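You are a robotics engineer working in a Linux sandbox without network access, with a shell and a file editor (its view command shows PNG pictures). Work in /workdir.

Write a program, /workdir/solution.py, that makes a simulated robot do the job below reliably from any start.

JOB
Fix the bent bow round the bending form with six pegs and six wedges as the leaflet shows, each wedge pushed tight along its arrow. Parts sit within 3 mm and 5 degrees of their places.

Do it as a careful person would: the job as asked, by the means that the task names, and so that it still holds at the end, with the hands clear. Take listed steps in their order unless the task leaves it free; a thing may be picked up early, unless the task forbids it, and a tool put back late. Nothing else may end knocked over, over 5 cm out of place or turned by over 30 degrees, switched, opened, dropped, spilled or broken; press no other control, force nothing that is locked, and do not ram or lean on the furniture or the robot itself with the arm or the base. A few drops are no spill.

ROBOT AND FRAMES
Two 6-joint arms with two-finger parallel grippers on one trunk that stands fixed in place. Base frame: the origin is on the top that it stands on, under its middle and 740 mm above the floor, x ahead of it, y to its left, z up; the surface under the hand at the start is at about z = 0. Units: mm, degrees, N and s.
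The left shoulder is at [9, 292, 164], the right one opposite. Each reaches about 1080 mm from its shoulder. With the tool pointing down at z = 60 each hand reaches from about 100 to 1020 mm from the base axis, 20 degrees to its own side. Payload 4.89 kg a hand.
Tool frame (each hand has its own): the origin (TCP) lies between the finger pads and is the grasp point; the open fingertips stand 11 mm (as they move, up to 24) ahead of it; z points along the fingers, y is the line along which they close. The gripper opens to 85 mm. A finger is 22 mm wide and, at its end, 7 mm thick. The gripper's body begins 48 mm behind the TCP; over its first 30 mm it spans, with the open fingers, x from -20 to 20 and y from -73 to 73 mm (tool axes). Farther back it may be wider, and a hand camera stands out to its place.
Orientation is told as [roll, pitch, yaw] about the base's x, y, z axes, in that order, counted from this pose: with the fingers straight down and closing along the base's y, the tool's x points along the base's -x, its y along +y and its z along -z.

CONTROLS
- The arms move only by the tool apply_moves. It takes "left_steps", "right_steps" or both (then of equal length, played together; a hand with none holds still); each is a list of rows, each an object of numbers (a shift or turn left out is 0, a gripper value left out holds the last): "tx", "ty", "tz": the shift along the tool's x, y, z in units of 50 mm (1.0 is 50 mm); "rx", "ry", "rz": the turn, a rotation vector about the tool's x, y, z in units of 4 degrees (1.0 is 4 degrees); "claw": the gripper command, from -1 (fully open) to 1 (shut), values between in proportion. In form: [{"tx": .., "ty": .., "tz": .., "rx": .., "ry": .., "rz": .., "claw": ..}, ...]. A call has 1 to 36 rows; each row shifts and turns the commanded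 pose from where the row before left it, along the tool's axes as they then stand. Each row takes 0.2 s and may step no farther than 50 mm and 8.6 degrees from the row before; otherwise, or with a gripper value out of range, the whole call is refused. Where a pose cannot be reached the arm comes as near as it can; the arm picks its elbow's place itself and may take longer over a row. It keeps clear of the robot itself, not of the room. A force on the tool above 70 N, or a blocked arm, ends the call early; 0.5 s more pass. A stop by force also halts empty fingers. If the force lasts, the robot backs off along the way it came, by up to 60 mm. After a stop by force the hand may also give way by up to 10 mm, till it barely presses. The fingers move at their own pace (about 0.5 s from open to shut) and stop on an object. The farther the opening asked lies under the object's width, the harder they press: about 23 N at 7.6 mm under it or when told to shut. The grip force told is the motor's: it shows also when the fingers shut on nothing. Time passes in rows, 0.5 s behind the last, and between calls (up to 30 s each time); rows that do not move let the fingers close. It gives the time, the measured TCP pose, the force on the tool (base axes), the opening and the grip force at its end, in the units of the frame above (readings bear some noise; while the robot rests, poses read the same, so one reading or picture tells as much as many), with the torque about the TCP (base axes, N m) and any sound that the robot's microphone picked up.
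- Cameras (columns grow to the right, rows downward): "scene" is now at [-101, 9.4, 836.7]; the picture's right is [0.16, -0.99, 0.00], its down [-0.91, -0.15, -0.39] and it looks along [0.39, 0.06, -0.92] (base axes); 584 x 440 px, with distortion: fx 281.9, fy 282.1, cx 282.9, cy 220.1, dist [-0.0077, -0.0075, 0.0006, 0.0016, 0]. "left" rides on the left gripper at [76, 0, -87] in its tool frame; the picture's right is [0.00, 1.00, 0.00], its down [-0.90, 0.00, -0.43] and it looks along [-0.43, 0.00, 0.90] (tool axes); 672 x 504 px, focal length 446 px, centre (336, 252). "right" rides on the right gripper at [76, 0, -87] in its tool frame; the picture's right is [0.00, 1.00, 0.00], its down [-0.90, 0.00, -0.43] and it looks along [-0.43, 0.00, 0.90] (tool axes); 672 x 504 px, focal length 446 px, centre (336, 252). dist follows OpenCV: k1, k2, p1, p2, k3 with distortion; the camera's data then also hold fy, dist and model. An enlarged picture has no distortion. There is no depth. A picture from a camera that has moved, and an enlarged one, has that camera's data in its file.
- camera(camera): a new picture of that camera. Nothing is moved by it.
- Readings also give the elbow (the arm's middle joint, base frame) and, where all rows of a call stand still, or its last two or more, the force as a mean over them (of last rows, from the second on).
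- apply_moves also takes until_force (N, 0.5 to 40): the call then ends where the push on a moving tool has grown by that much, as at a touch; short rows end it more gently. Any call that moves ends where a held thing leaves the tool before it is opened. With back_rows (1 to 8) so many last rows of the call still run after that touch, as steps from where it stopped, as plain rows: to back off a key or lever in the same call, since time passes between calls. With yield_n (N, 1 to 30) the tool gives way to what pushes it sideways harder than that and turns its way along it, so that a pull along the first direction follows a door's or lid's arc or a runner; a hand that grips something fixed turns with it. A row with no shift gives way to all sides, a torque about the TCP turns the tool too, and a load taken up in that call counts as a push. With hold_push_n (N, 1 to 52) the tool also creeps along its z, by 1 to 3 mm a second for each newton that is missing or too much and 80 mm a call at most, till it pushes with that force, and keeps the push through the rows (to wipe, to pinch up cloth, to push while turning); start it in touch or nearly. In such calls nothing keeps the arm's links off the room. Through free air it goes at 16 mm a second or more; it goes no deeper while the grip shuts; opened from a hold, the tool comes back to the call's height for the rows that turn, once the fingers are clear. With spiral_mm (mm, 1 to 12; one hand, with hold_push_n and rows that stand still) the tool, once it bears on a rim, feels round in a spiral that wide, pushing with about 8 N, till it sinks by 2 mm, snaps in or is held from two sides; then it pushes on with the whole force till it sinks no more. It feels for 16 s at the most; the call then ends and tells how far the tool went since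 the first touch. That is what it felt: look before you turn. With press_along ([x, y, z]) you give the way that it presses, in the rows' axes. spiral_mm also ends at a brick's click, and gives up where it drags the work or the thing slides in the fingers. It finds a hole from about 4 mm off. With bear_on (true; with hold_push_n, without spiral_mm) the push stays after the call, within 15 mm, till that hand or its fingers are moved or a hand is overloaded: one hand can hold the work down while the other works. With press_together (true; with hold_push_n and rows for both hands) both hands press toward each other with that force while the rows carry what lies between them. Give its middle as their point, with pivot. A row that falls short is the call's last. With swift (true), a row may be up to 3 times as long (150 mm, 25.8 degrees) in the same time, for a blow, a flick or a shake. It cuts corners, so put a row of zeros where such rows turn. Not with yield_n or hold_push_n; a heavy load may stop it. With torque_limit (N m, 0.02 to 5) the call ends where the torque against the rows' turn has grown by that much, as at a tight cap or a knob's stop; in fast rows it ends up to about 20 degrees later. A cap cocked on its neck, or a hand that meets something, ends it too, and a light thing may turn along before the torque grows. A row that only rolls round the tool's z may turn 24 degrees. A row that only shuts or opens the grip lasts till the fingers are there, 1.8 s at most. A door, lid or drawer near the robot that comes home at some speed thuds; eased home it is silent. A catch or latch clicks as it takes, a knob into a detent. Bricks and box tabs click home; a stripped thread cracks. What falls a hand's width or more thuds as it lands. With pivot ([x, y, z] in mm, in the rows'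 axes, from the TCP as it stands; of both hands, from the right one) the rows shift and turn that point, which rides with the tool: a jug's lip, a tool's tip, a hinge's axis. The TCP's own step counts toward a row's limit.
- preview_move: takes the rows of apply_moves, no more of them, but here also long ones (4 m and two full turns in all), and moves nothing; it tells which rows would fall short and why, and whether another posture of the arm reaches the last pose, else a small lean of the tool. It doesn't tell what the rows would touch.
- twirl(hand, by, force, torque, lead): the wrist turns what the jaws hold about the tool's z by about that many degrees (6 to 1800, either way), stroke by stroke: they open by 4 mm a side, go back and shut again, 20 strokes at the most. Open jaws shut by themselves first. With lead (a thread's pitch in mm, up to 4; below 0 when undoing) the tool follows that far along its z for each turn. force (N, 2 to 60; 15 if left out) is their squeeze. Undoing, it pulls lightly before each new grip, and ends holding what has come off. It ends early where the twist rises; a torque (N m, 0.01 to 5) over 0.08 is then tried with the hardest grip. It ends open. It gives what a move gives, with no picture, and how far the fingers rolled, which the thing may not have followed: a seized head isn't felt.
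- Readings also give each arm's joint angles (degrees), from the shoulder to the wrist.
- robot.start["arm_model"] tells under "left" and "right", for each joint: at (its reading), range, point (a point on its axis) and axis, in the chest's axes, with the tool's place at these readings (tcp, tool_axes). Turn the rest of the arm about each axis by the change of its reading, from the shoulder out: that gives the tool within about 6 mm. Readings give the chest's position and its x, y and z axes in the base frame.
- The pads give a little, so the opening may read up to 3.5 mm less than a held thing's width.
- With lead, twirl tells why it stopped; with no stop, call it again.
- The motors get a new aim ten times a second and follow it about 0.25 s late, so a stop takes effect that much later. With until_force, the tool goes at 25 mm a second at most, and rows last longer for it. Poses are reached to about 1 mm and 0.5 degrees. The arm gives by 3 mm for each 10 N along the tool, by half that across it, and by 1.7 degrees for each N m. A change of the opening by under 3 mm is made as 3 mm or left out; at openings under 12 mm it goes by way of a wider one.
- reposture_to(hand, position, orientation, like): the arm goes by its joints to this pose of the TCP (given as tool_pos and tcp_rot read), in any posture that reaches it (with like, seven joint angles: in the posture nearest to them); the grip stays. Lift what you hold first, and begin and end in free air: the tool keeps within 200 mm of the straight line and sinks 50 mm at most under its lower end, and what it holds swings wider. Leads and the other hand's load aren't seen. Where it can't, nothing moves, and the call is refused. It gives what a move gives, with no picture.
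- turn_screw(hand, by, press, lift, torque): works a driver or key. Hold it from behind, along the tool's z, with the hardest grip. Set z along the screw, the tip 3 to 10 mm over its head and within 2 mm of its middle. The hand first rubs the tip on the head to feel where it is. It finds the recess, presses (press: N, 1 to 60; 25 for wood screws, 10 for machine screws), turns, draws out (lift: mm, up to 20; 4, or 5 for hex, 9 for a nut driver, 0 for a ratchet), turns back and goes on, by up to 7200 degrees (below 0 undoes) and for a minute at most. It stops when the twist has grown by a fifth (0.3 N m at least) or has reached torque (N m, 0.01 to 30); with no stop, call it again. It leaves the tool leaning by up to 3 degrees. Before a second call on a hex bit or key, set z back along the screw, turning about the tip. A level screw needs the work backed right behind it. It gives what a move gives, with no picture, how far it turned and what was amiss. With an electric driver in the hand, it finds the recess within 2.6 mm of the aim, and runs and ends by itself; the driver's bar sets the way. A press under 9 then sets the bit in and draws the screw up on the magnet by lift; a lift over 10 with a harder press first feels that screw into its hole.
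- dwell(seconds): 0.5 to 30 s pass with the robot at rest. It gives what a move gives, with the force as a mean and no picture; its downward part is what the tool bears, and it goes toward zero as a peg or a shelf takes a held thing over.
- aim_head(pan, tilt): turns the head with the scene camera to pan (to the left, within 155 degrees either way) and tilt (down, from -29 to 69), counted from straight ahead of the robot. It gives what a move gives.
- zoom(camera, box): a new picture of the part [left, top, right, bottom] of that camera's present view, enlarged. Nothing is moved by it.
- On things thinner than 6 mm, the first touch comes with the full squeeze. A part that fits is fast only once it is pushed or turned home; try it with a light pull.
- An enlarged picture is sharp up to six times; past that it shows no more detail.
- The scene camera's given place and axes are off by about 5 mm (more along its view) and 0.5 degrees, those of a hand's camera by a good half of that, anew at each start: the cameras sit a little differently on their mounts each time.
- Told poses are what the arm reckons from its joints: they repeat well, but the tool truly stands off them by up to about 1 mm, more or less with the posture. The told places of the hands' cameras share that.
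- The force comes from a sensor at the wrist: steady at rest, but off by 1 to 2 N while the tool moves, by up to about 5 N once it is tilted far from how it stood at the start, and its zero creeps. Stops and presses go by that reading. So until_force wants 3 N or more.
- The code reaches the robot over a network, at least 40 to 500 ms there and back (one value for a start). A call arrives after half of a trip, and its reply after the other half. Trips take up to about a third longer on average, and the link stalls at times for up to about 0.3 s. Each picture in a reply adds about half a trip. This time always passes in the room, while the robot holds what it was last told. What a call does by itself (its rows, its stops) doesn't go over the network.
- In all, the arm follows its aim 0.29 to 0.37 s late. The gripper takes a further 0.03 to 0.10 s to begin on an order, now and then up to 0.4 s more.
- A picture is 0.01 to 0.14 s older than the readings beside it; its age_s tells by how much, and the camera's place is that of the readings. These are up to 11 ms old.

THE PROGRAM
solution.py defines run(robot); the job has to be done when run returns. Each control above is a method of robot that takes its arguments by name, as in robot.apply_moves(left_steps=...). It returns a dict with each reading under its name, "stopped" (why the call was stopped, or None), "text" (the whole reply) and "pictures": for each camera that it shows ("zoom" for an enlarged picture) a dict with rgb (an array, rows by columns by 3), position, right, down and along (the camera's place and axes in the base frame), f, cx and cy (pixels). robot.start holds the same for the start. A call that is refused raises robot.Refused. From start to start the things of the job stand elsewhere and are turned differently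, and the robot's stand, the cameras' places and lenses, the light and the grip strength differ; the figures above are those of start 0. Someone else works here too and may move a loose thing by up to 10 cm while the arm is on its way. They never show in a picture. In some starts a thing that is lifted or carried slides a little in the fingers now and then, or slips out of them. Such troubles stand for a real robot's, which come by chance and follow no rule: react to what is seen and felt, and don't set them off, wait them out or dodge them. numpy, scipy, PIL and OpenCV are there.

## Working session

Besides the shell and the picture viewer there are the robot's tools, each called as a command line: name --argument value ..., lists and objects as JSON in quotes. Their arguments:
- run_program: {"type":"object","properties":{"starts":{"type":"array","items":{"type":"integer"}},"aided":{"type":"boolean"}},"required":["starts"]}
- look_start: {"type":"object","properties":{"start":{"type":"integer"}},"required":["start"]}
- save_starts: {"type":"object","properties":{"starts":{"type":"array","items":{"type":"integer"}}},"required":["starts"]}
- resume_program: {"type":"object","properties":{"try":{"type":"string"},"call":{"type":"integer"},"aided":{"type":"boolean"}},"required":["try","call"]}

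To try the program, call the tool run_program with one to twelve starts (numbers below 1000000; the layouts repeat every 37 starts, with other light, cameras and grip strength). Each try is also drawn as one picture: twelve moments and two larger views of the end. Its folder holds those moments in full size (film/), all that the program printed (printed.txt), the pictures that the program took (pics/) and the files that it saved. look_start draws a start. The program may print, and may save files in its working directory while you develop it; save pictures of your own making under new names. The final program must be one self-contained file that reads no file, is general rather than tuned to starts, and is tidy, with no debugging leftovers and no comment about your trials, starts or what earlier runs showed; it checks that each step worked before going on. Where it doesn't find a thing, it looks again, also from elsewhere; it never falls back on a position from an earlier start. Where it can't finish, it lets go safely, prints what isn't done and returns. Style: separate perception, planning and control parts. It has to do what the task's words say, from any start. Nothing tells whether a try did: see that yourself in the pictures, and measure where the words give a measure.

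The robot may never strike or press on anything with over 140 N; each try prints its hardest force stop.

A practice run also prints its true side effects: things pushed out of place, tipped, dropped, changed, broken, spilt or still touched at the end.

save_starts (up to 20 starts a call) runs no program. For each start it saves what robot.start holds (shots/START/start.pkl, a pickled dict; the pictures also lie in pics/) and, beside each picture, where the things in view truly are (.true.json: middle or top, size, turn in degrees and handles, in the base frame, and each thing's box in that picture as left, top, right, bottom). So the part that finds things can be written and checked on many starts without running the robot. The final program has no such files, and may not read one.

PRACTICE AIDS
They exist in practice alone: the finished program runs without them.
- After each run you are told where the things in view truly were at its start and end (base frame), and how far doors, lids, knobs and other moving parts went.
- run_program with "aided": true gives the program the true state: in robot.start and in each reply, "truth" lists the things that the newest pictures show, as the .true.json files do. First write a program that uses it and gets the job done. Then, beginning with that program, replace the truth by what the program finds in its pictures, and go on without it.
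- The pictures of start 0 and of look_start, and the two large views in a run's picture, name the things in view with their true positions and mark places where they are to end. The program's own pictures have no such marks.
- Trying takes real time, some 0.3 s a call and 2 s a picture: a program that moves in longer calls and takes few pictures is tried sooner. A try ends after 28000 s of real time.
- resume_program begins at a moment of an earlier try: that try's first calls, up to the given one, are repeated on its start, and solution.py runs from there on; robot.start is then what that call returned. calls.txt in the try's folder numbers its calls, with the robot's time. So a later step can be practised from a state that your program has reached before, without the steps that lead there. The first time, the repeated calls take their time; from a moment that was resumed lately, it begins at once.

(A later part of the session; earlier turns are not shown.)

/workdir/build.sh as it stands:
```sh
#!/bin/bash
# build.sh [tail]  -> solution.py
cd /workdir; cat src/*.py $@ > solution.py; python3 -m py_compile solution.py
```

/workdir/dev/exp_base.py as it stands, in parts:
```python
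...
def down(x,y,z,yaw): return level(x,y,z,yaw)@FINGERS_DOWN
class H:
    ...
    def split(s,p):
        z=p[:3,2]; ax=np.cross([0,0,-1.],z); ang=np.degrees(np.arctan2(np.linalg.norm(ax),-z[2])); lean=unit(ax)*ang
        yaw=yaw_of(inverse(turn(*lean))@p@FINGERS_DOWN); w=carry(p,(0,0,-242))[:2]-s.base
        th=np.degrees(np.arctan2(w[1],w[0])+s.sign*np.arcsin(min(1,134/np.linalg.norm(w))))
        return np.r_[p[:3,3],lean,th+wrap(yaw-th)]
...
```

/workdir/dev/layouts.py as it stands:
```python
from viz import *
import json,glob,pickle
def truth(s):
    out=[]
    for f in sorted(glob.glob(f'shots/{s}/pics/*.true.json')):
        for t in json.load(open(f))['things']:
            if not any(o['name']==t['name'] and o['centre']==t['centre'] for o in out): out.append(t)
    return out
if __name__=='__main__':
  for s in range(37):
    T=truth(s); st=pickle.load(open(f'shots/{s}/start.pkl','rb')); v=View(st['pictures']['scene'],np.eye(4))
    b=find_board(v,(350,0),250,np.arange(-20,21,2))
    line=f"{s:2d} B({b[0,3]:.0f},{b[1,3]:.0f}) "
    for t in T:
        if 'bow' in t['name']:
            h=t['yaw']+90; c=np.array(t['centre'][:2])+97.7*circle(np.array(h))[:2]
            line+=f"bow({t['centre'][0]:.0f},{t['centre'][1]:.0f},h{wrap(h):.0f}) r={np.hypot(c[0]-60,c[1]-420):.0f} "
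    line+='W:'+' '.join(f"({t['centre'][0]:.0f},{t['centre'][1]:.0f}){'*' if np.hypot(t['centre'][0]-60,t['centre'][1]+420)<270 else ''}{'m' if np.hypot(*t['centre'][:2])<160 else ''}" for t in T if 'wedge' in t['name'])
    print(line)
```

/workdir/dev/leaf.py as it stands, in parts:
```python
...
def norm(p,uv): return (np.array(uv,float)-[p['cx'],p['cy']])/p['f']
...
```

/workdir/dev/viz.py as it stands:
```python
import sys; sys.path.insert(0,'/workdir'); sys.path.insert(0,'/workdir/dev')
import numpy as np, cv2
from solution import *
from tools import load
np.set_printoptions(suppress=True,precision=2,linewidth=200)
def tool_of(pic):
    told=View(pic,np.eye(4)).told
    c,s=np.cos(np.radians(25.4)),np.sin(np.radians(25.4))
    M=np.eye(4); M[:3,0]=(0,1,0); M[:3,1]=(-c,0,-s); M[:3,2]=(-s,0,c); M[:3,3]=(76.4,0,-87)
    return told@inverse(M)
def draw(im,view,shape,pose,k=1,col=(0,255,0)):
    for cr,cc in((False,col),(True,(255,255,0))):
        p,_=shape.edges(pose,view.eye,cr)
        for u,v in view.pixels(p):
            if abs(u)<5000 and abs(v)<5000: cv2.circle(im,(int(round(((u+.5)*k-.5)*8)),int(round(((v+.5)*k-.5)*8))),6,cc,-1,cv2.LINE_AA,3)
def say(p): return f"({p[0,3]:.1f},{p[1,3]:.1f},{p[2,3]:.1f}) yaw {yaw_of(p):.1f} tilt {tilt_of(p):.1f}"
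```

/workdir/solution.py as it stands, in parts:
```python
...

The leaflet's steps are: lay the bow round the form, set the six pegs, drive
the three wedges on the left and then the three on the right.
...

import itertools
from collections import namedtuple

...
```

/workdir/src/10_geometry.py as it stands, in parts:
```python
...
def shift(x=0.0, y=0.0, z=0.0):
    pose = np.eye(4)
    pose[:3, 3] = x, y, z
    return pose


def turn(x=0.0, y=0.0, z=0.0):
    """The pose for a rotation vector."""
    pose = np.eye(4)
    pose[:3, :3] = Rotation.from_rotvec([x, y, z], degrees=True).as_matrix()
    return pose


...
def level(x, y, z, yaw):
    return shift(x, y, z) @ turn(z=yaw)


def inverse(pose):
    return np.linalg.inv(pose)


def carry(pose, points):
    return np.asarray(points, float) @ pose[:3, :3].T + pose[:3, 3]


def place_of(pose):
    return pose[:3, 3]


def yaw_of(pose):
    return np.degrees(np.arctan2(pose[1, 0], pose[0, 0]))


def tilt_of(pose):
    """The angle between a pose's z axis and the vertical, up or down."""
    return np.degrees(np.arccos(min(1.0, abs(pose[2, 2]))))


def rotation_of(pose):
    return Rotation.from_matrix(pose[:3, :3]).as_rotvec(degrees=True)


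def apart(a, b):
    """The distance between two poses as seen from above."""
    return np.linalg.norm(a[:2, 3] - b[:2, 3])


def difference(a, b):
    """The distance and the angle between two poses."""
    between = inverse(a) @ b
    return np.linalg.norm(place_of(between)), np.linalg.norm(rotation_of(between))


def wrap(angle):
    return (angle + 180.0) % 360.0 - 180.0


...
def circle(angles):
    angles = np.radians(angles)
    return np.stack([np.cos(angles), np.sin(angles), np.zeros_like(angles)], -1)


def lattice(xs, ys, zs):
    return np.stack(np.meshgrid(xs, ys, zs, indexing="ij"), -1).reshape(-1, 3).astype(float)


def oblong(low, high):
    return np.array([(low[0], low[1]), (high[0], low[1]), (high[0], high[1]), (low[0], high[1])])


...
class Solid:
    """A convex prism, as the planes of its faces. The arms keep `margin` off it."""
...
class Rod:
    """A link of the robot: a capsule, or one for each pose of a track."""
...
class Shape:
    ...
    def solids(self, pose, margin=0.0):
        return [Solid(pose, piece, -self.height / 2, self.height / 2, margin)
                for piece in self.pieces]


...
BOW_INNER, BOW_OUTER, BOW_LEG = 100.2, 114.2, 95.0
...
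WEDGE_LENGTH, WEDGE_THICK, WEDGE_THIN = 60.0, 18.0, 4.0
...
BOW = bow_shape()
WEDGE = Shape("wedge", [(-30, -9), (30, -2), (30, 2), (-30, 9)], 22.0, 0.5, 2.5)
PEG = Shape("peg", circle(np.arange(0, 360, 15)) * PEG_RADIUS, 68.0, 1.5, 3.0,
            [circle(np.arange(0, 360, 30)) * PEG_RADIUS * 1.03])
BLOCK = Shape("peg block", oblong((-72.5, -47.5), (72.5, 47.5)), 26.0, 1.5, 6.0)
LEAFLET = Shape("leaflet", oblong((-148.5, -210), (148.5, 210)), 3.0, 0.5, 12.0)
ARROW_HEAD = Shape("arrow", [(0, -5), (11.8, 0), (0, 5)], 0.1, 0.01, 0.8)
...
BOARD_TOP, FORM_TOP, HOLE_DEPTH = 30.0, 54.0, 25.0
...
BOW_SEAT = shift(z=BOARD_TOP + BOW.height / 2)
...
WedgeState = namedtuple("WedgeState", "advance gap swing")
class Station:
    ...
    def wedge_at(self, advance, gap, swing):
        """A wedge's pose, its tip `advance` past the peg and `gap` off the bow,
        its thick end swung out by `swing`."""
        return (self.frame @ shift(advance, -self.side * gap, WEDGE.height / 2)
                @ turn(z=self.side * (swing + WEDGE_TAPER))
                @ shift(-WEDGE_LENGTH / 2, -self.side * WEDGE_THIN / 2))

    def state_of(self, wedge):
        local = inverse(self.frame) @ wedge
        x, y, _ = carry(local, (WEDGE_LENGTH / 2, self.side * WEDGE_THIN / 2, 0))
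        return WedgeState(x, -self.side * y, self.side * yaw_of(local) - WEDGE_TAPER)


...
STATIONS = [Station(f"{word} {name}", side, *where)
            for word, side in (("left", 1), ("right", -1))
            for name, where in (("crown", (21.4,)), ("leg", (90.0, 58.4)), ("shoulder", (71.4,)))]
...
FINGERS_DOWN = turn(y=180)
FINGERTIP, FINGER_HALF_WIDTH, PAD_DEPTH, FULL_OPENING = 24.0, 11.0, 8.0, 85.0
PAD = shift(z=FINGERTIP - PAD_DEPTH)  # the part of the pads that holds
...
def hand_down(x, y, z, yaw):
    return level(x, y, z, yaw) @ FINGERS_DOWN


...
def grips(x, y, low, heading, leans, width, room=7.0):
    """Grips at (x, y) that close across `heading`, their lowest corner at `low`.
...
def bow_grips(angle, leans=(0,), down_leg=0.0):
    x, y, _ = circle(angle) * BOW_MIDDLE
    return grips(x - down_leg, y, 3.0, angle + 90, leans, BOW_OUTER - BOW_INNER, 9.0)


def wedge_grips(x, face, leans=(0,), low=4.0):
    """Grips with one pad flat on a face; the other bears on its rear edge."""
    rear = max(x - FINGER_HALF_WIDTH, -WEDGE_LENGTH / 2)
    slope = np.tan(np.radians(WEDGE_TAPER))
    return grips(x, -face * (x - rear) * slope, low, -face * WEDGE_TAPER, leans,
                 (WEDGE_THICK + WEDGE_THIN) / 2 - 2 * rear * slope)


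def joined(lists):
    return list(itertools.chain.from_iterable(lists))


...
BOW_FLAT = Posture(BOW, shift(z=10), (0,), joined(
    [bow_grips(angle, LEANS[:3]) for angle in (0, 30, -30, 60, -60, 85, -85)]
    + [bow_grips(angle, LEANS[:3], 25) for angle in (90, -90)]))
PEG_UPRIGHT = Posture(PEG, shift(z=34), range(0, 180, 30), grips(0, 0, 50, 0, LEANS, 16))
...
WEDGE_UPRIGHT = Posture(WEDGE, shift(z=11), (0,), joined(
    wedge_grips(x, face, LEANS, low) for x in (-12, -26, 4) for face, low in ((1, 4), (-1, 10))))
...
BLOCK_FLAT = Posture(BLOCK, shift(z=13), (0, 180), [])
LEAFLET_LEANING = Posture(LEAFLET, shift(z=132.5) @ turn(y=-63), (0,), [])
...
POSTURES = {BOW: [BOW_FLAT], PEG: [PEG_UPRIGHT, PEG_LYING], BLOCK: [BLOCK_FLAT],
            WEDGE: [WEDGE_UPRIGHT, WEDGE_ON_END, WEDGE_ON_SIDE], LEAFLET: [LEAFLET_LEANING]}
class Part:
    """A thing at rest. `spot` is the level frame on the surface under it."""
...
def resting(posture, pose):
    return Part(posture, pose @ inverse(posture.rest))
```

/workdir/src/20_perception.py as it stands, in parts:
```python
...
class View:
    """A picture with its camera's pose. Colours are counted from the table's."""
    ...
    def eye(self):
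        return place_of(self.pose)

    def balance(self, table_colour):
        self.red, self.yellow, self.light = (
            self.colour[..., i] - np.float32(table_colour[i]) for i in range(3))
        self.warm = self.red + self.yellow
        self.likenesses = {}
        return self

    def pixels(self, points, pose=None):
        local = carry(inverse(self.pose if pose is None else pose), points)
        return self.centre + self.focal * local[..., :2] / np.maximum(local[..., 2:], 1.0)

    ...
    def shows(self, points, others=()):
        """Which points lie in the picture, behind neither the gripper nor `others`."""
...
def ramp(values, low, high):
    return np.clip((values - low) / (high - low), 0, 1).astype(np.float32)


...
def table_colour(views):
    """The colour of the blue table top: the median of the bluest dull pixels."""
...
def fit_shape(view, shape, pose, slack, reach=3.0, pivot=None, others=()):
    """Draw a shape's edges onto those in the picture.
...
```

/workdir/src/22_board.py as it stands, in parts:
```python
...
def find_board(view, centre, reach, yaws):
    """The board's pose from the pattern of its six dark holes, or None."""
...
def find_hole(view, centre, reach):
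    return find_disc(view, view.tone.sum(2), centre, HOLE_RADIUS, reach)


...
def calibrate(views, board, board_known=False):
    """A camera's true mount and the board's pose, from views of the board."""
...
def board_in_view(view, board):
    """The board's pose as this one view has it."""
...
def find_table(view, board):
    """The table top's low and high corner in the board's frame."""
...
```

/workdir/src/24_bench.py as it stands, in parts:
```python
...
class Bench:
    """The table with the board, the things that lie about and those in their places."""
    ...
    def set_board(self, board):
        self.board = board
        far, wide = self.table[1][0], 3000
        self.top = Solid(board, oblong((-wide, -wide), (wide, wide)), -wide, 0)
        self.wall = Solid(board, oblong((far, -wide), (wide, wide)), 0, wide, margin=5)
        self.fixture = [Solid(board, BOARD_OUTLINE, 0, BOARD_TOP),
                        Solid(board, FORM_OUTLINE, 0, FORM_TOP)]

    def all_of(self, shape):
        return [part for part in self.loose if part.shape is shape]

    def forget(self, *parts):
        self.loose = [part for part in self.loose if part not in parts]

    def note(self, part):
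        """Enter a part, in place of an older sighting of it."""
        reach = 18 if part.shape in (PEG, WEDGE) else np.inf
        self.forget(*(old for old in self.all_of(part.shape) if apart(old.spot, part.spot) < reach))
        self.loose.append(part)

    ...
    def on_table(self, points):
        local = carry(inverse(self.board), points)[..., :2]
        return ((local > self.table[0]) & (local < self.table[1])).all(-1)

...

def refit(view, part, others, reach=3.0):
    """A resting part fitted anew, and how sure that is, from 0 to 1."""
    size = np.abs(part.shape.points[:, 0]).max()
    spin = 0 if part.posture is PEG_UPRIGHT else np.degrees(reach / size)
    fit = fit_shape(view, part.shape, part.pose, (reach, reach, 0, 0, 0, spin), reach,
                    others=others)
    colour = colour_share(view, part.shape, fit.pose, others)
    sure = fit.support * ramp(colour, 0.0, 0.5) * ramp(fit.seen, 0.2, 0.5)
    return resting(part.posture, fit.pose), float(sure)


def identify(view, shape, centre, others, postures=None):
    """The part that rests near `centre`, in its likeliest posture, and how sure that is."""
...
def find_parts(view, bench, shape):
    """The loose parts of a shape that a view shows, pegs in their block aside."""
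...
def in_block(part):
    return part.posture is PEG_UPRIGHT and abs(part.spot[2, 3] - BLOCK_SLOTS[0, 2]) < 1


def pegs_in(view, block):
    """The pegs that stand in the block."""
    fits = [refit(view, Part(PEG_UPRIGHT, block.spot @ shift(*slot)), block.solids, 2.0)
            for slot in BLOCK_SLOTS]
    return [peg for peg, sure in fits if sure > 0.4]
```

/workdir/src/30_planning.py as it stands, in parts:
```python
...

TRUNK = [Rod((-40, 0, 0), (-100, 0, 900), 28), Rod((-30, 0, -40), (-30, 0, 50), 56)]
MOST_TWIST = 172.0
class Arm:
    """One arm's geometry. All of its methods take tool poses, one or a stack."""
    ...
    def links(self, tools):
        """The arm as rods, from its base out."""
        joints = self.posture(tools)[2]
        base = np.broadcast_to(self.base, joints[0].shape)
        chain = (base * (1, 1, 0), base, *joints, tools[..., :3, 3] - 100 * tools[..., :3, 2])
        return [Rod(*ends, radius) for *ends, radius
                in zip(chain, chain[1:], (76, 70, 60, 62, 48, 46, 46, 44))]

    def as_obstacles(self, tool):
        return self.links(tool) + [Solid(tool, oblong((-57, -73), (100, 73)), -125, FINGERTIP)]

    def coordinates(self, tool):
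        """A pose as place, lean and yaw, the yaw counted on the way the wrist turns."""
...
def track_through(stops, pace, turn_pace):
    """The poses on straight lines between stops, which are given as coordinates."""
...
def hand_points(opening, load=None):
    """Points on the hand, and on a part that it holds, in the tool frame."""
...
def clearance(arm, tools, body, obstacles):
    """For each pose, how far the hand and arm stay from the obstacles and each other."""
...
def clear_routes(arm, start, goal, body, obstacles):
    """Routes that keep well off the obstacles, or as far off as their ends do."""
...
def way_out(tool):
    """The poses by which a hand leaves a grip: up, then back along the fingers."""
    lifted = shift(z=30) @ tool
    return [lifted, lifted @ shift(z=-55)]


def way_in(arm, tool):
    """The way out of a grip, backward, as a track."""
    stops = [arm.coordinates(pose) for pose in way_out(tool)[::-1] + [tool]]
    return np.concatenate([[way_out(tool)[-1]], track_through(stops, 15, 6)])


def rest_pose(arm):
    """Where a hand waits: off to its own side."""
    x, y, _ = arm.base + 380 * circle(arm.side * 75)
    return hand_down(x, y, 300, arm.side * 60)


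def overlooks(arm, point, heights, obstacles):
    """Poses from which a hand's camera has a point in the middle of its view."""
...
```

```bash
cd /workdir && python3 - <<'E'
s=open('src/30_planning.py').read()
s=s.replace("TRUNK = [Rod((-40, 0, 0), (-100, 0, 900), 28), Rod((-30, 0, -40), (-30, 0, 50), 56)]",
"""TRUNK = [Rod((0, 0, 0), (-65, 0, 330), 27), Rod((-65, 0, 330), (-110, 0, 900), 27),
         Solid(shift(), circle(np.arange(0, 360, 30)) * 58, 0, 40)]""")
s=s.replace("return hand_down(x, y, 300, arm.side * 60)","return hand_down(x, y, 340, arm.side * 60)")
s+='''# ---- choosing a grip

Load = namedtuple("Load", "shape pose")
Load.__doc__ = "A part in the hand, with its pose in the tool frame."
Move = namedtuple("Move", "arm part grip take target final")
Move.__doc__ = """Taking a part with the tool at `take` and bringing it to `target`: to its
place on the board if `final`, else to where it can be taken anew."""


def takes(arm, part, part_grips, bench, robot):
    """The grips that are free, each with its tool pose and a cost."""
    others = bench.room()[1:] + bench.things(but=part) + robot
    for grip, yaw in itertools.product(part_grips, part.posture.alike):
        tool = part.spot @ turn(z=yaw) @ grip.pose
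        body = hand_points(grip.opening)
        if clearance(arm, tool[None], body, [bench.top])[0] > 1:
            gap = clearance(arm, way_in(arm, tool), body, others).min()
            if gap > 0.5:
                yield grip, tool, 12 * max(0, 10 - gap) + 2 * tilt_of(tool)


def can_give(move, bench, robot):
    """Whether the hand can bring the part of a move to its target."""
    load = Load(move.part.shape, inverse(move.take) @ move.part.pose)
    way = way_in(move.arm, move.target @ inverse(load.pose))
    things, room = bench.things(but=move.part), bench.room() + robot
    return (clearance(move.arm, way, hand_points(move.grip.opening),
                      room + things * (not move.final)).min() > 1
            and clearance(move.arm, way[:1], hand_points(move.grip.opening, load),
                          room + things)[0] > 1)


def regrasp_targets(arm, part, final_grips, bench, robot):
    """Poses to put a part down in, one posture nearer to the one it is used in."""
    posture = POSTURES[part.shape][max(0, part.regrasps - 1)]
    yaws = np.arange(0, 360, 30)
    if part.shape is not BOW:
        return [bench.board @ level(0, 0, FORM_TOP, yaw) @ posture.rest for yaw in yaws]
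    spots = bench.spots(40).reshape(-1, 3)
    spots = spots[np.argsort(np.linalg.norm(spots - place_of(part.spot), axis=1))]
    others = bench.room()[1:] + bench.things(but=part) + robot + arm.links(rest_pose(arm))[:1]
    found = []
    for spot, yaw in itertools.product(spots[:400], yaws):
        pose = level(*spot, yaw) @ posture.rest
        points = carry(pose, BOW.sparse)
        if (bench.on_table(points).all()
                and all(other.distance(points).min() > 25 for other in others)
                and any(cost < 1 for *_, cost
                        in takes(arm, resting(posture, pose), final_grips[:2], bench, robot)
                        )):
            found.append(pose)
            if len(found) == 16:
                break
    return found


def moves(shape, goals, bench, arms, busy_arm):
    """The moves that bring a part of this shape on toward its place, the best first.

    `goals` are pairs of a grip and the poses that it can bring the part to. What
    lies on the board comes first, then what needs no regrasp.
    """
    final_grips = [grip for grip, _ in goals]
    for on_board, final in itertools.product((True, False), repeat=2):
        options = []
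        for part, arm in itertools.product(bench.all_of(shape), arms):
            if (part.spot[2, 3] > BOARD_TOP - 1) != on_board or (final and part.regrasps):
                continue
            robot = TRUNK + joined(other.as_obstacles(rest_pose(other))
                                   for other in arms if other is not arm)
            distance = np.linalg.norm(place_of(part.spot) - arm.base)
            free = list(takes(arm, part, final_grips if final else part.posture.grips,
                              bench, robot))
            if free and not final:
                targets = regrasp_targets(arm, part, final_grips, bench, robot)
            for grip, take, cost in free:
                cost += 0.3 * distance + 40 * (arm is not busy_arm)
                if final:
                    rank = [each is grip for each in final_grips].index(True)
                    targets, cost = goals[rank][1], cost + 25 * rank
                for target in targets:
                    give = target @ inverse(part.pose) @ take
                    turning = abs(arm.posture(give)[1] - arm.posture(take)[1])
                    options.append((cost + 0.1 * turning + 0.1 * apart(give, take), robot,
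                                    Move(arm, part, grip, take, target, final)))
        for _, robot, move in sorted(options, key=lambda option: option[0]):
            if can_give(move, bench, robot):
                yield move


def bow_goals(board):
    """The bow is laid down forward of its seat, leaving room for the inner finger."""
    return [(grip, [board @ shift(x=26 + abs(angle) / 5) @ BOW_SEAT])
            for angle in (0, 15, -15, 30, -30) for grip in bow_grips(angle)]


def peg_goals(board, station):
    targets = [board @ station.peg @ turn(z=yaw) for yaw in range(0, 360, 30)]
    return [(grip, targets) for grip in PEG_UPRIGHT.grips[:2]]


def wedge_path(station):
    """The states that a wedge goes through from where it is put down.

    It starts swung out, with room for a finger between it and the bow.
    """
    swings = (21, 10, 4, 0, 0) if station.on_leg else (13, 5, 1, -2.5, -3.5)
    return [WedgeState(*state)
            for state in zip((0, 8, 14, 20, 24), (2.2, 1.2, 0.9, 0.5, 0.3), swings)]


def wedge_goals(board, station):
    target = board @ station.wedge_at(*wedge_path(station)[0])
    return [(grip, [target]) for grip in wedge_grips(-29, station.side, low=7)]


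def wedge_pusher(station):
    """The shut hand behind a wedge's thick end, in the wedge's frame."""
    return (shift(-WEDGE_LENGTH / 2 - FINGER_HALF_WIDTH, -station.side * (7 if station.on_leg else 2),
                  5 - WEDGE.height / 2 + FINGERTIP) @ turn(x=180))


'''
open('src/30_planning.py','w').write(s)
E
cat > dev/t_plan.py <<'E'
from viz import *
from layouts import truth
import pickle,time,sys
def make(s):
    T=truth(s); st=pickle.load(open(f'shots/{s}/start.pkl','rb')); v=View(st['pictures']['scene'],np.eye(4)); v.balance(table_colour([v]))
    b=find_board(v,(350,0),250,np.arange(-20,21,2)); bench=Bench(b,find_table(v,b))
    A=[Arm(st['arm_model'][k],np.array(st['chest position'])) for k in('left','right')]
    for t in T:
        c=t['centre']
        if 'bow' in t['name']: h=t['yaw']+90; bench.note(Part(BOW_FLAT,level(*(np.array(c)-9.5*circle(np.array(h)))[:2],0,h)))
        if 'wedge' in t['name']: bench.note(Part(WEDGE_UPRIGHT,level(c[0],c[1],0,t['yaw'])))
        if 'walnut' in t['name']: bench.note(Part(PEG_UPRIGHT,level(c[0],c[1],6,0)))
        if 'block' in t['name']: bench.note(Part(BLOCK_FLAT,level(c[0],c[1],0,t['yaw'])))
        if 'leaflet' in t['name']: bench.note(Part(LEAFLET_LEANING,level(c[0]-27,c[1],0,t['yaw']+90)))
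    return bench,A,v
def route(bench,A,m):
    other=[a for a in A if a is not m.arm][0]; robot=TRUNK+other.as_obstacles(rest_pose(other))
    load=Load(m.part.shape,inverse(m.take)@m.part.pose)
    r0=next(clear_routes(m.arm,rest_pose(m.arm),way_out(m.take)[-1],hand_points(m.grip.opening),bench.room()+bench.things()+robot),None)
    r1=next(clear_routes(m.arm,way_out(m.take)[-1],way_out(m.target@inverse(load.pose))[-1],hand_points(m.grip.width,load),bench.room()+bench.things(m.part)+robot),None)
    return ''.join('X' if r is None else str(len(r)) for r in(r0,r1))
def step(bench,A,shape,goals):
    out=''
    for k in range(3):
        m=next(moves(shape,goals,bench,A,A[1]),None)
        if m is None: return out+'NONE'+str([p.spot[:2,3].round() for p in bench.all_of(shape)]),None
        out+=('L' if m.arm.side>0 else 'R')+('' if m.final else f'r{tilt_of(m.take):.0f}')+':'+route(bench,A,m)
        bench.forget(m.part)
        if m.final: return out,m
        out+='>'; bench.note(resting(POSTURES[shape][0],m.target))
    return out+'LOOP',None
if __name__=='__main__':
  for s in map(int,sys.argv[1:]) if sys.argv[1:] else range(37):
    t=time.time(); bench,A,v=make(s); line=f'{s} {bench.table[0]}{bench.table[1]} '
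    line+=step(bench,A,BOW,bow_goals(bench.board))[0]+' |'; bench.fitted['bow']=resting(BOW_FLAT,bench.board@BOW_SEAT)
    for i,st in enumerate(STATIONS):
        if i in(0,2,4): o,m=step(bench,A,PEG,peg_goals(bench.board,st)); line+=' '+o
        bench.fitted[st,PEG]=resting(PEG_UPRIGHT,bench.board@st.peg)
    bench.forget(*bench.all_of(PEG)); line+=' |'
    for st in STATIONS[:len(bench.all_of(WEDGE))]:
        o,m=step(bench,A,WEDGE,wedge_goals(bench.board,st)); line+=' '+o
        if m is None: break
        bench.fitted[st,WEDGE]=resting(WEDGE_UPRIGHT,bench.board@st.wedge_at(*st.drawn))
    print(line,round(time.time()-t),flush=True)
E
./build.sh && timeout 560 python3 dev/t_plan.py 0 3 24 34 23 25
```

```text
0 [-400 -600][390 510] Lr0:22>L:54 | R:22 R:22 R:22 | R:52 R:52 R:24 R:22 L:42 13
3 [-400 -600][390 590] Lr0:25>L:22 | R:22 R:22 R:22 | R:42 R:52 R:22 R:52 R:22 12
24 [-410 -600][400 610] Lr0:54>L:22 | R:22 R:22 R:22 | R:22 R:52 R:52 Rr40:42>R:52 12
34 [-410 -600][400 590] L:22 | R:42 R:22 R:52 | R:52 R:52 R:52 L:42 Rr20:22>L:52 Rr40:52>L:52 19
23 [-410 -590][400 590] Lr0:22>L:54 | R:22 R:22 R:22 | R:22 R:52 R:52 L:42 Rr20:52>R:52 Rr20:22>R:52 20
25 [-400 -600][390 510] L:24 | R:22 R:22 R:22 | R:52 R:42 R:22 R:22 L:42 Rr20:42>R:52 13
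```

```bash
cd /workdir && sed -i 's/far, wide = self.table\[1\]\[0\], 3000/far, wide = self.table[1][0] + 20, 3000/; s/0, wide, margin=5)/0, wide)/' src/24_bench.py && ./build.sh && (timeout 1500 python3 dev/t_plan.py > dev/plan.txt 2>&1 &)
grep -h -o "stopped in row [0-9]* ([a-z ]*): [^;]*" runs/*/texts.txt runs/*/log.txt 2>/dev/null | sed 's/row [0-9]*/row N/' | sort | uniq -c; python3 - <<'E'
t=open('/workdir/runs/009_start25/texts.txt').read().split('=====')
print(t[-3][:1500])
E
```

```text
      2 stopped in row N (left hand): the force on the tool changed by as much as was asked
     13 stopped in row N (right hand): the force on the tool changed by as much as
      2 stopped in row N (right hand): the force on the tool changed by as much as  {'stopped in row 6 (right hand)': "the force on the tool changed by as much as was asked
      2 stopped in row N (right hand): the force on the tool changed by as much as  {'stopped in row 7 (right hand)': "the force on the tool changed by as much as was asked
      3 stopped in row N (right hand): the force on the tool changed by as much as  {'stopped in row 8 (right hand)': "the force on the tool changed by as much as was asked
      1 stopped in row N (right hand): the force on the tool changed by as much as  {'stopped in row 9 (right hand)': "the force on the tool changed by as much as was asked
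     25 stopped in row N (right hand): the force on the tool changed by as much as was asked
      3 stopped in row N (right hand): the force on the tool changed by as much as {'stopped in row 10 (right hand)': "the force on the tool changed by as much as was asked
      3 stopped in row N (right hand): the force on the tool changed by as much as {'stopped in row 11 (right hand)': "the force on the tool changed by as much as was asked
      3 stopped in row N (right hand): the force on the tool changed by as much as {'stopped in row 13 (right hand)': "the force on the tool changed by as much as was asked

t: 294.8
left_tool_pos: [378.0, 479.8, 259.2]
left_tcp_rot: [0.2, -0.3, 0.3]
left_ft_force: [-0.8, 0.4, 0.5]
left_ft_torque: [-0.06, -0.13, 0.03]
left_gripper_width: 0.0
left_gripper_force: 16.9
left_joint angles: [-35.1, -27.6, 0.0, 123.5, 96.2, 90.0, -34.8]
left_elbow: [-97.1, 300.8, 541.0]
right_tool_pos: [396.5, -82.8, 101.8]
right_tcp_rot: [-0.2, 0.6, -71.7]
right_ft_force: [0.0, 0.1, 0.2]
right_ft_torque: [0.0, 0.01, 0.0]
right_gripper_width: 0.0
right_gripper_force: 17.2
right_joint angles: [28.4, 6.5, 0.0, 121.6, 128.0, 89.3, 100.0]
right_elbow: [99.0, -391.1, 586.0]
right joints allow a turn about the tool's z of: [70.0, -270.0]
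chest position: [0.0, 0.1, 164.1]
chest axes: [[1.0, 0.0, 0.0], [0.0, 1.0, 0.0], [0.0, 0.0, 1.0]]
head pan, tilt: [10.5, 61.6]
```

```bash
cd /workdir && cat > src/26_close.py <<'E'
# ---- parts in the hand and on the board

def refit_load(view, tool, load_shape, held, others):
    """How a part lies in the hand, which it may have slid or swivelled in."""
    pad = tool @ PAD
    span = np.linalg.norm(carry(inverse(PAD) @ held, load_shape.sparse), axis=1).max()
    swivel = np.degrees(4.0 / span)
    slack = (2.5, 0.7, 2.5, 1.0, swivel, 0.0 if load_shape is PEG else 2.5)
    fits = [(fit_shape(view, load_shape, pad @ shift(z=out) @ turn(y=steps * swivel)
                       @ inverse(PAD) @ held, slack, 3.0, pad, others), abs(steps) + out / 4)
            for steps in range(-4, 5) for out in (0, 4)]
    fit, _ = max(fits, key=lambda pair: pair[0].support - 0.01 * pair[1])
    return inverse(tool) @ fit.pose, fit.support


def read_wedge(view, board, station, expected, others):
    """A wedge's state at its station, measured from the arrow, and how sure that is."""
    arrow = fit_shape(view, ARROW_HEAD, board @ station.arrow, (1.5, 1.5, 0, 0, 0, 0), 2.0,
                      others=others)
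    if arrow.support > 0.6 and arrow.seen > 0.6:
        board = arrow.pose @ inverse(station.arrow)
    fits = [fit_shape(view, WEDGE, board @ station.wedge_at(advance, expected.gap, swing),
                      (3, 3, 0, 0, 0, 3), 2.0, others=others)
            for advance in expected.advance + np.array([0, -3, 3, -7])
            for swing in expected.swing + np.array([0, 4])]
    fit = max(fits, key=lambda each: each.support)
    return station.state_of(inverse(board) @ fit.pose), fit.support


E
cat > src/40_control.py <<'E'
# =============================================================================
# Control: the hands and the cameras
# =============================================================================

MOST_ROWS, ROW_SHIFT, ROW_TURN = 36, 50.0, 4.0
STILL = {"tx": 0.0}


class Link:
    """The robot with its latest readings."""

    def __init__(self, robot):
        self.robot, self.reading = robot, robot.start


class Head:
    """The scene camera."""

    def __init__(self, link):
        self.link, self.mount, self.colour = link, np.eye(4), np.zeros(3)
        self.whole = View(link.robot.start["pictures"]["scene"], self.mount)

    def look(self, centre=None, reach=None):
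        """A view of all, or of what lies within `reach` of `centre`."""
        box = np.r_[0, 0, self.whole.size - 1]
        if centre is not None:
            corners = self.whole.pixels(centre + lattice((-reach, reach), (-reach, reach), [0]))
            box = np.r_[corners.min(0), corners.max(0)].clip(0, np.tile(box[2:], 2))
        reply = self.link.robot.zoom(camera="scene", box=[int(edge) for edge in box])
        return View(reply["pictures"]["zoom"], self.mount).balance(self.colour)


class Hand:
    """One arm with its gripper and its camera."""

    def __init__(self, link, name):
        self.link, self.name = link, name
        start = link.robot.start
        self.arm = Arm(start["arm_model"][name], np.array(start["chest position"]))
        self.mount, self.colour = np.eye(4), np.zeros(3)
        self.board = None  # where this arm's own reckoning has the board
        self.load = None

    def _read(self, key):
        return self.link.reading[f"{self.name}_{key}"]

    @property
    def pose(self):
        angles = Rotation.from_euler("xyz", self._read("tcp_rot"), degrees=True)
        return shift(*self._read("tool_pos")) @ turn(*angles.as_rotvec(degrees=True)) @ FINGERS_DOWN

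    @property
    def opening(self):
        return self._read("gripper_width")

    @property
    def force(self):
        return np.array(self._read("ft_force"))

    def look(self):
        picture = self.link.robot.camera(camera=self.name)["pictures"][self.name]
        return View(picture, self.mount, self.pose, self.opening).balance(self.colour)

    def _rows(self, track):
        steps = inverse(np.concatenate([[self.pose], track[:-1]])) @ track
        return [dict(zip(("tx", "ty", "tz", "rx", "ry", "rz"),
                         np.r_[place_of(step) / ROW_SHIFT, rotation_of(step) / ROW_TURN].tolist()))
                for step in steps]

    def _play(self, rows, **options):
        """Play rows. Tells whether a touch that was asked for ended them."""
        for first in range(0, len(rows), MOST_ROWS):
            steps = {f"{self.name}_steps": rows[first:first + MOST_ROWS]}
            self.link.reading = self.link.robot.apply_moves(**steps, **options)
            stopped = self.link.reading["stopped"]
            if self.load and self.opening < 3:
                shape, self.load = self.load.shape, None
                raise Slipped(shape, place_of(self.pose))
            if stopped and "as was asked" in stopped:
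                return True
            if stopped:
                raise Trouble(f"the {self.name} hand {stopped}")
        return False

    def reaches(self, track):
        """Whether the robot finds every pose of a track in reach."""
        picked = np.unique(np.linspace(0, len(track) - 1, MOST_ROWS).round().astype(int))
        reply = self.link.robot.preview_move(**{f"{self.name}_steps": self._rows(track[picked])})
        return "fall short" not in reply["text"]

    def follow(self, stops, pace, opening=None, touch=None):
        """Go through stops at `pace` mm a row. Tells whether it ended at a touch."""
        rows = self._rows(track_through(stops, pace, 8.0)) + [STILL]
        if opening is not None:
            rows[0]["claw"] = claw_for(opening)
        return self._play(rows, **({} if touch is None else {"until_force": touch}))

    def move(self, *goals, pace=20.0, opening=None, touch=None):
        stops = [self.arm.coordinates(pose) for pose in (self.pose, *goals)]
        return self.follow(stops, pace, opening, touch)

    def move_exactly(self, goal, pace=20.0, opening=None):
        self.move(goal, pace=pace, opening=opening)
        distance, angle = difference(self.pose, goal)
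        if distance > 0.5 or angle > 0.3:
            self.move(goal)

    def press(self, force, seconds, **options):
        """Stand still and push along the fingers."""
        self._play([STILL] * round(seconds / 0.2), hold_push_n=force, **options)

    def set_opening(self, opening):
        self._play([{"claw": claw_for(opening)}, STILL])

    def release(self, opening):
        self.load = None
        self.set_opening(opening)


def claw_for(opening):
    return float(np.clip(1 - 2 * opening / FULL_OPENING, -1, 1))


E
cat > src/00_head.py <<'E'
"""Wedge a bent bow round a bending form.

The leaflet's steps are: lay the bow round the form, set the six pegs, drive
the three wedges on the left and then the three on the right.

The file has five parts: geometry, perception, planning, control and the job.
Lengths are in mm, angles in degrees, forces in N; a pose is a 4 x 4 matrix.
"""

import itertools
from collections import namedtuple

import cv2
import numpy as np
from scipy import ndimage
from scipy.optimize import least_squares
from scipy.spatial.transform import Rotation


class Trouble(Exception):
    """A step did not work out; it may be tried again."""


class Slipped(Trouble):
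    """A part has left the fingers near `place`."""

    def __init__(self, shape, place):
        super().__init__(f"the {shape.name} slipped out of the fingers")
        self.shape, self.place = shape, place


E
cat > src/50_job.py <<'E'
# =============================================================================
# The job
# =============================================================================

ATTEMPTS = 6
TIGHT_ADVANCE = 28.2  # the play of bow and peg is used up by here
TIGHT_FORCE = 3.0


class Worker:
    """Gets about the bench, finds parts, picks them up and puts them down."""

    def __init__(self, robot):
        self.link = Link(robot)
        self.head = Head(self.link)
        self.hands = [Hand(self.link, name) for name in ("left", "right")]
        self.busy = self.hands[0]
        self.bench = None

    def other(self, hand):
        return self.hands[hand is self.hands[0]]

    # ---- getting about

    def obstacles(self, hand):
        other = self.other(hand)
        robot = TRUNK + other.arm.as_obstacles(other.pose)
        if other.load:
            robot += other.load.shape.solids(other.pose @ other.load.pose)
        if self.bench is None:
            return robot + [Solid(shift(), oblong((200, -2000), (2000, 2000)), 0, 290)]
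        return robot + self.bench.room() + self.bench.things()

    def travel(self, hand, goal, opening=None, onward=()):
        """Go by a clear route. The poses `onward` have to be in reach from there."""
        body = hand_points(max(hand.opening, opening or 0), hand.load)
        routes = clear_routes(hand.arm, hand.pose, goal, body, self.obstacles(hand))
        beyond = [hand.arm.coordinates(pose) for pose in onward]
        for stops in itertools.islice(routes, 4):
            if hand.reaches(track_through(stops + beyond, 30, 12)):
                hand.follow(stops, 30 if hand.load else 45, opening)
                return
        raise NoWay(f"the {hand.name} hand finds no clear way")

    def rest(self, hand):
        if difference(hand.pose, rest_pose(hand.arm))[0] > 10:
            self.travel(hand, rest_pose(hand.arm))

    def make_way_for(self, hand):
        self.rest(self.other(hand))
        self.busy = hand

    def rise(self, hand, height):
        """Straight up, till the fingertips are at least so high."""
        lack = height - carry(hand.pose, (0, 0, FINGERTIP))[2]
        if lack > 1:
            hand.move(shift(z=lack) @ hand.pose)

    # ---- looking

    def get_ready(self):
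        """Find the furniture and the parts, and calibrate the three cameras."""
        for hand in self.hands:
            self.rise(hand, 315)
        for hand in self.hands:
            self.rest(hand)
        whole = self.head.look()
        self.head.colour = table_colour([whole])
        board = find_board(whole, (400, 0), 300, np.arange(-30, 31, 2))
        if board is None:
            raise Trouble("the board was not found")
        bench = Bench(board, find_table(whole.balance(self.head.colour), board))
        for leaflet in find_parts(whole, bench, LEAFLET)[:1]:
            bench.note(leaflet)
        if not bench.loose:
            raise Trouble("the leaflet was not found")
        self.bench = bench
        self.survey(BLOCK, BOW, WEDGE)
        for hand in self.hands[::-1]:
            self.calibrate_hand(hand)
        self.rest(self.busy)
        bench.set_board(self.busy.board)
        close = self.head.look(place_of(bench.board), 190)
        self.head.mount, _ = calibrate([close], bench.board, board_known=True)
        bench.forget(*bench.loose)
        self.survey(LEAFLET, BLOCK, BOW, WEDGE)

    def calibrate_hand(self, hand):
        self.make_way_for(hand)
        views = []
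        for yaw, height in ((90, 200), (30, 270), (-30, 170), (-90, 230), (-170, 200)):
            yaw *= hand.arm.side
            x, y, _ = place_of(self.bench.board) - circle(yaw) * (0.15 * height + 20)
            self.travel(hand, hand_down(x, y, height, yaw), opening=0)
            views.append(hand.look())
        hand.mount, hand.board = calibrate(views, self.bench.board)
        hand.colour = table_colour(views)

    def take_stock(self, view, *shapes):
        """Enter what a view shows. Tells how many parts that is."""
        count = 0
        for shape in shapes:
            for part in find_parts(view, self.bench, shape)[:None if shape in (PEG, WEDGE) else 1]:
                self.bench.note(part)
                count += 1
                if shape is BLOCK:
                    self.bench.forget(*filter(in_block, self.bench.loose))
                    self.bench.loose += pegs_in(view, part)
        return count

    def survey(self, *shapes):
        """Look the table over with the scene camera."""
        low, high = self.bench.table
        small = [shape for shape in shapes if shape in (PEG, WEDGE)]
        large = [shape for shape in shapes if shape not in small]
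        if large:
            whole = self.head.look()
            for shape in large:
                for part in find_parts(whole, self.bench, shape)[:1]:
                    self.bench.note(part)
                    self.take_stock(self.head.look(place_of(part.pose), 260), shape)
        if small:
            for share in lattice((1 / 4, 3 / 4), (1 / 6, 1 / 2, 5 / 6), [0]):
                centre = carry(self.bench.board, np.r_[low + (high - low) * share[:2], 0])
                self.take_stock(self.head.look(centre, 235), *small)

    def look_over(self, point, heights=(230, 280)):
        """A view of a place from above by the nearer hand, or None."""
        for hand in sorted(self.hands, key=lambda each: np.linalg.norm(point - each.arm.base)
                           - 150 * (each is self.busy)):
            self.make_way_for(hand)
            for pose in overlooks(hand.arm, point, heights, self.obstacles(hand))[:3]:
                with contextlib.suppress(NoWay):
                    self.travel(hand, pose, opening=0)
                    return hand.look()
        return None

    def look_for(self, shape, point):
        """Look for a kind of part round a place. Tells whether any is seen."""
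        view = self.look_over(point)
        return view is not None and self.take_stock(view, *[BLOCK] * (shape is PEG), shape) > 0

    def search(self, shape):
        """Look everywhere: with the scene camera, then from above, spot by spot."""
        for hand in self.hands:
            self.rest(hand)
        self.survey(*[BLOCK] * (shape is PEG), shape)
        spots = self.bench.spots(200).reshape(-1, 3) + (100, 100, 0)
        for spot in sorted(spots, key=lambda spot: np.linalg.norm(spot - place_of(self.bench.board))):
            if self.bench.all_of(shape):
                return
            if self.bench.on_table(spot):
                self.look_for(shape, spot)
        raise Trouble(f"no {shape.name} was found")

    # ---- handling

    def approach(self, shape, goals):
        """Bring a hand over the part that is best to take. Returns the move."""
        if not self.bench.all_of(shape):
            self.search(shape)
        options = moves(shape, goals, self.bench, [hand.arm for hand in self.hands], self.busy.arm)
        for move in itertools.islice(options, 25):
            hand = self.hands[move.arm is self.hands[1].arm]
            self.make_way_for(hand)
            lifted, hover = way_out(move.take)
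            with contextlib.suppress(NoWay):
                self.travel(hand, hover, move.grip.opening, onward=(lifted, move.take))
                return move
        self.bench.forget(*self.bench.all_of(shape))
        raise Trouble(f"no {shape.name} can be reached")

    def confirm(self, move):
        """Look at a part from over it. Returns the move as corrected, if it still holds."""
        hand, bench, old = self.busy, self.bench, move.part
        view, others = hand.look(), bench.things(but=old)
        part, sure = refit(view, old, others, 4.0, least_seen=0.1)
        if old.shape is WEDGE or (old.shape is PEG and not in_block(old)):
            part, sure = max((part, sure), identify(view, old.shape, place_of(old.spot), others),
                             key=lambda pair: pair[1])
        bench.forget(old)
        if sure < 0.5:
            self.look_for(old.shape, place_of(old.spot))
            return None
        bench.note(part)
        take = part.pose @ inverse(old.pose) @ move.take
        distance, angle = difference(take, move.take)
        if part.posture is not old.posture or distance > 12 or angle > 12:
            return None
        obstacles = bench.room()[1:] + bench.things(but=part)
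        free = clearance(hand.arm, way_in(hand.arm, take), hand_points(move.grip.opening), obstacles)
        return move._replace(part=part, take=take) if free.min() > 0 else None

    def pick(self, move):
        hand = self.busy
        hand.move(way_out(move.take)[0])
        hand.move(move.take, pace=5, touch=6)
        if difference(hand.pose, move.take)[0] < 2.5:
            hand.set_opening(0)
        if abs(hand.opening - move.grip.width) > 4.5:
            hand.set_opening(move.grip.opening)
            raise Trouble(f"the {move.part.shape.name} was missed")
        hand.load = Load(move.part.shape, inverse(move.take) @ move.part.pose)
        self.bench.forget(move.part)
        hand.move(*way_out(hand.pose), pace=12)

    def check_load(self, hand, view, tool):
        held, support = refit_load(view, tool, *hand.load, self.bench.things())
        if support > 0.5:
            hand.load = Load(hand.load.shape, held)
        return support > 0.5

    def put_down(self, hand, target, opening):
        give = target @ inverse(hand.load.pose)
        hand.move_exactly(shift(z=26) @ give, pace=12)
        hand.move(shift(z=-6) @ give, pace=4, touch=6)
        hand.release(opening)

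    def set_aside(self, move):
        """Put the load down where it can be taken anew."""
        hand, shape = self.busy, move.part.shape
        self.travel(hand, way_out(move.target @ inverse(hand.load.pose))[1])
        if shape is not BOW:
            self.check_load(hand, hand.look(), hand.pose)
        self.put_down(hand, move.target, move.grip.opening)
        hand.move(*way_out(hand.pose), pace=12)
        self.bench.note(resting(POSTURES[shape][max(0, move.part.regrasps - 1)], move.target))

    def fetch(self, shape, goals):
        """Get a part into a hand, held so that it can go to its place. Returns the move."""
        for _ in range(12):
            if shape is BOW:
                for bow in self.bench.all_of(BOW):
                    self.look_for(BOW, place_of(bow.spot))
            move = self.confirm(self.approach(shape, goals))
            if move is not None:
                self.pick(move)
                if move.final:
                    return move
                self.set_aside(move)
        raise Trouble(f"no {shape.name} could be taken")


class Job(Worker):
    """The leaflet's steps."""

    def on_board(self, hand, pose):
        """A pose on the bench, as one arm's own reckoning has it."""
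        return hand.board @ inverse(self.bench.board) @ pose

    # ---- the bow

    def lay_bow(self):
        move = self.fetch(BOW, bow_goals(self.bench.board))
        hand, helper = self.busy, self.other(self.busy)
        target = self.on_board(hand, move.target)
        self.travel(hand, shift(z=42) @ target @ inverse(hand.load.pose))
        self.travel(helper, helper.board @ hand_down(-75, 0, 230, 0), opening=0)
        view = helper.look()
        board = board_in_view(view, helper.board)
        self.check_load(hand, view, board @ inverse(hand.board) @ hand.pose)
        self.put_down(hand, target, 24)
        self.rise(hand, 90)
        laid = inverse(hand.board) @ target
        self.bench.note(resting(BOW_FLAT, move.target))

        def pusher(reach, height):
            return hand.board @ hand_down(BOW_OUTER + 7 + reach, 0, height + FINGERTIP, 0) @ turn(
                z=90 * np.sign(wrap(yaw_of(hand.pose @ FINGERS_DOWN))) * -1)

        start = laid[0, 3] + 5
        hand.move(pusher(start, 90), opening=0)
        if hand.move(pusher(start, 44), pace=5, touch=6):
            raise Trouble("the bow does not lie where it was put")
        hand.move(pusher(-6, 44), pace=3, touch=15)
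        hand.move(pusher(15, 44), pusher(15, 110))
        fit = fit_shape(helper.look(), BOW, board @ BOW_SEAT, (3, 3, 0, 0, 0, 2),
                        others=self.bench.fixture)
        distance, angle = difference(fit.pose, board @ BOW_SEAT)
        if fit.support < 0.6 or distance > 1.8 or angle > 1.5:
            raise Trouble("the bow does not sit round the form")
        self.bench.forget(*self.bench.all_of(BOW))
        self.bench.fitted[BOW] = resting(BOW_FLAT, self.bench.board @ BOW_SEAT)

    # ---- the pegs

    def set_peg(self, station):
        move = self.fetch(PEG, peg_goals(self.bench.board, station))
        hand = self.busy
        target = self.on_board(hand, move.target)
        self.travel(hand, shift(z=75) @ target @ inverse(hand.load.pose))
        view = hand.look()
        self.check_load(hand, view, hand.pose)
        hole = find_hole(view, carry(hand.board, station.hole - (0, 0, 1)), 4)
        if hole is not None:
            target[:2, 3] = hole[:2]
        self.insert_peg(hand, target)
        self.bench.fitted[PEG, station] = resting(PEG_UPRIGHT, self.bench.board @ station.peg)

    def insert_peg(self, hand, target):
        give = target @ inverse(hand.load.pose)
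        hand.move_exactly(shift(z=HOLE_DEPTH + 4) @ give, pace=12)
        hand.move(shift(z=-4) @ give, pace=3, touch=10)
        hand.release(30)
        self.rise(hand, 85)

    # ---- the wedges

    def drive_wedge(self, station):
        move = self.fetch(WEDGE, wedge_goals(self.bench.board, station))
        hand = self.busy
        self.travel(hand, shift(z=60) @ self.on_board(hand, move.target) @ inverse(hand.load.pose))
        view = hand.look()
        board = board_in_view(view, hand.board)
        self.check_load(hand, view, hand.pose)
        path = wedge_path(station)
        self.put_down(hand, board @ station.wedge_at(*path[0]), 23)
        self.rise(hand, 68)
        self.bench.note(resting(WEDGE_UPRIGHT, move.target))
        self.push_wedge(hand, board, station, path)

    def push_wedge(self, hand, board, station, path):
        pusher = wedge_pusher(station)
        track = [board @ station.wedge_at(*state) @ pusher for state in path]
        start = track[0] @ shift(x=-5)
        hand.move(shift(z=33) @ start, opening=0)
        if hand.move(start, pace=5, touch=6):
            raise Trouble("the wedge does not lie where it was put")
        hand.move(*track, pace=3, touch=12)
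        self.bench.forget(*[part for part in self.bench.all_of(WEDGE) if apart(part.spot, start) < 60])
        way, state = (board @ station.frame)[:3, 0], path[-1]
        inward = station.side * (board @ station.frame)[:3, 1]
        for _ in range(8):
            state, support = read_wedge(hand.look(), board, station, state, self.bench.things())
            if support < 0.5:
                raise Trouble("the wedge is not at its peg")
            lack = TIGHT_ADVANCE - state.advance
            if lack < 0.3 or (-hand.force @ way > TIGHT_FORCE and lack < 2.1):
                break
            askew = np.radians(state.swing - station.drawn.swing) * WEDGE_LENGTH / 2
            step = min(lack, max(1.0, lack - 1))
            hand.move(shift(*(way * step + inward * np.clip(askew, -1, 1))) @ hand.pose, pace=1.5)
            state = state._replace(advance=state.advance + step)
        hand.move(hand.pose @ shift(x=-4), shift(z=65) @ hand.pose @ shift(x=-4), pace=12)
        self.bench.fitted[WEDGE, station] = resting(
            WEDGE_UPRIGHT, self.bench.board @ station.wedge_at(*state))

    # ---- all of it

    def recover(self, trouble):
        """Get the hands free and clear, and find what has fallen."""
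        for hand in self.hands:
            if hand.load:
                hand.release(hand.opening + 14)
            self.rise(hand, 100)
        if isinstance(trouble, Slipped):
            self.look_for(trouble.shape, trouble.place * (1, 1, 0))

    def attempt(self, name, step, *arguments):
        for _ in range(ATTEMPTS):
            try:
                step(*arguments)
                print(f"done: {name}")
                return True
            except (Trouble, self.link.robot.Refused) as trouble:
                print(f"{name}: {trouble}")
                self.recover(trouble)
        return False

    def steps(self):
        return ([("find the parts", self.get_ready), ("lay the bow", self.lay_bow)]
                + [(f"set the {each.name} peg", self.set_peg, each) for each in STATIONS]
                + [(f"drive the {each.name} wedge", self.drive_wedge, each) for each in STATIONS])


def run(robot):
    job = Job(robot)
    steps = job.steps()
    while steps and job.attempt(*steps[0]):
        steps.pop(0)
    for hand in job.hands:
        job.rest(hand)
    for name, *_ in steps:
        print(f"NOT DONE: {name}")
E
python3 - <<'E'
s=open('/workdir/src/00_head.py').read()
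s=s.replace("import itertools\n","import contextlib\nimport itertools\n")
s=s.replace('''class Slipped(Trouble):''','''class NoWay(Trouble):
    """A pose cannot be reached from here."""


class Slipped(Trouble):''')
open('/workdir/src/00_head.py','w').write(s)
s=open('/workdir/src/24_bench.py').read()
s=s.replace("def refit(view, part, others, reach=3.0):","def refit(view, part, others, reach=3.0, least_seen=0.25):")
s=s.replace("ramp(fit.seen, 0.2, 0.5)","ramp(fit.seen, least_seen, 2 * least_seen)")
open('/workdir/src/24_bench.py','w').write(s)
E
cat dev/plan.txt
```

```text
0 [-400 -600][390 510] Lr0:22>L:54 | R:22 R:22 R:22 | R:52 R:52 R:24 R:22 L:42 18
1 [-410 -600][410 590] L:45 | R:22 R:22 R:22 | R:52 R:42 R:22 R:22 Rr0:52>R:52 Rr20:42>R:52 20
2 [-410 -610][400 590] L:22 | R:22 R:22 R:22 | R:52 R:42 R:22 R:22 L:42 NONE[array([213., -65.])] 12
3 [-400 -600][390 590] Lr0:25>L:22 | R:22 R:22 R:22 | R:42 R:52 R:22 R:52 R:22 13
4 [-420 -610][410 600] L:22 | R:22 R:22 R:22 | R:52 R:52 R:52 R:52 R:22 Rr20:52>L:42 16
5 [-400 -610][400 600] L:22 | R:22 R:22 R:22 | R:24 R:22 L:42 Rr20:22>R:42 NONE[array([ 251., -259.])] 13
6 [-400 -600][400 350] L:54 | R:22 R:22 R:22 | R:22 R:52 R:52 R:52 R:22 R:22 9
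7 [-410 -930][410 590] L:22 | R:42 R:22 R:22 | R:42 R:52 R:52 R:22 L:42 Rr20:24>R:52 16
8 [-420 -610][390 600] R:42 | R:22 R:22 R:22 | R:22 L:42 Rr0:52>R:52 Rr20:22>R:52 Rr0:25>R:52 23
```

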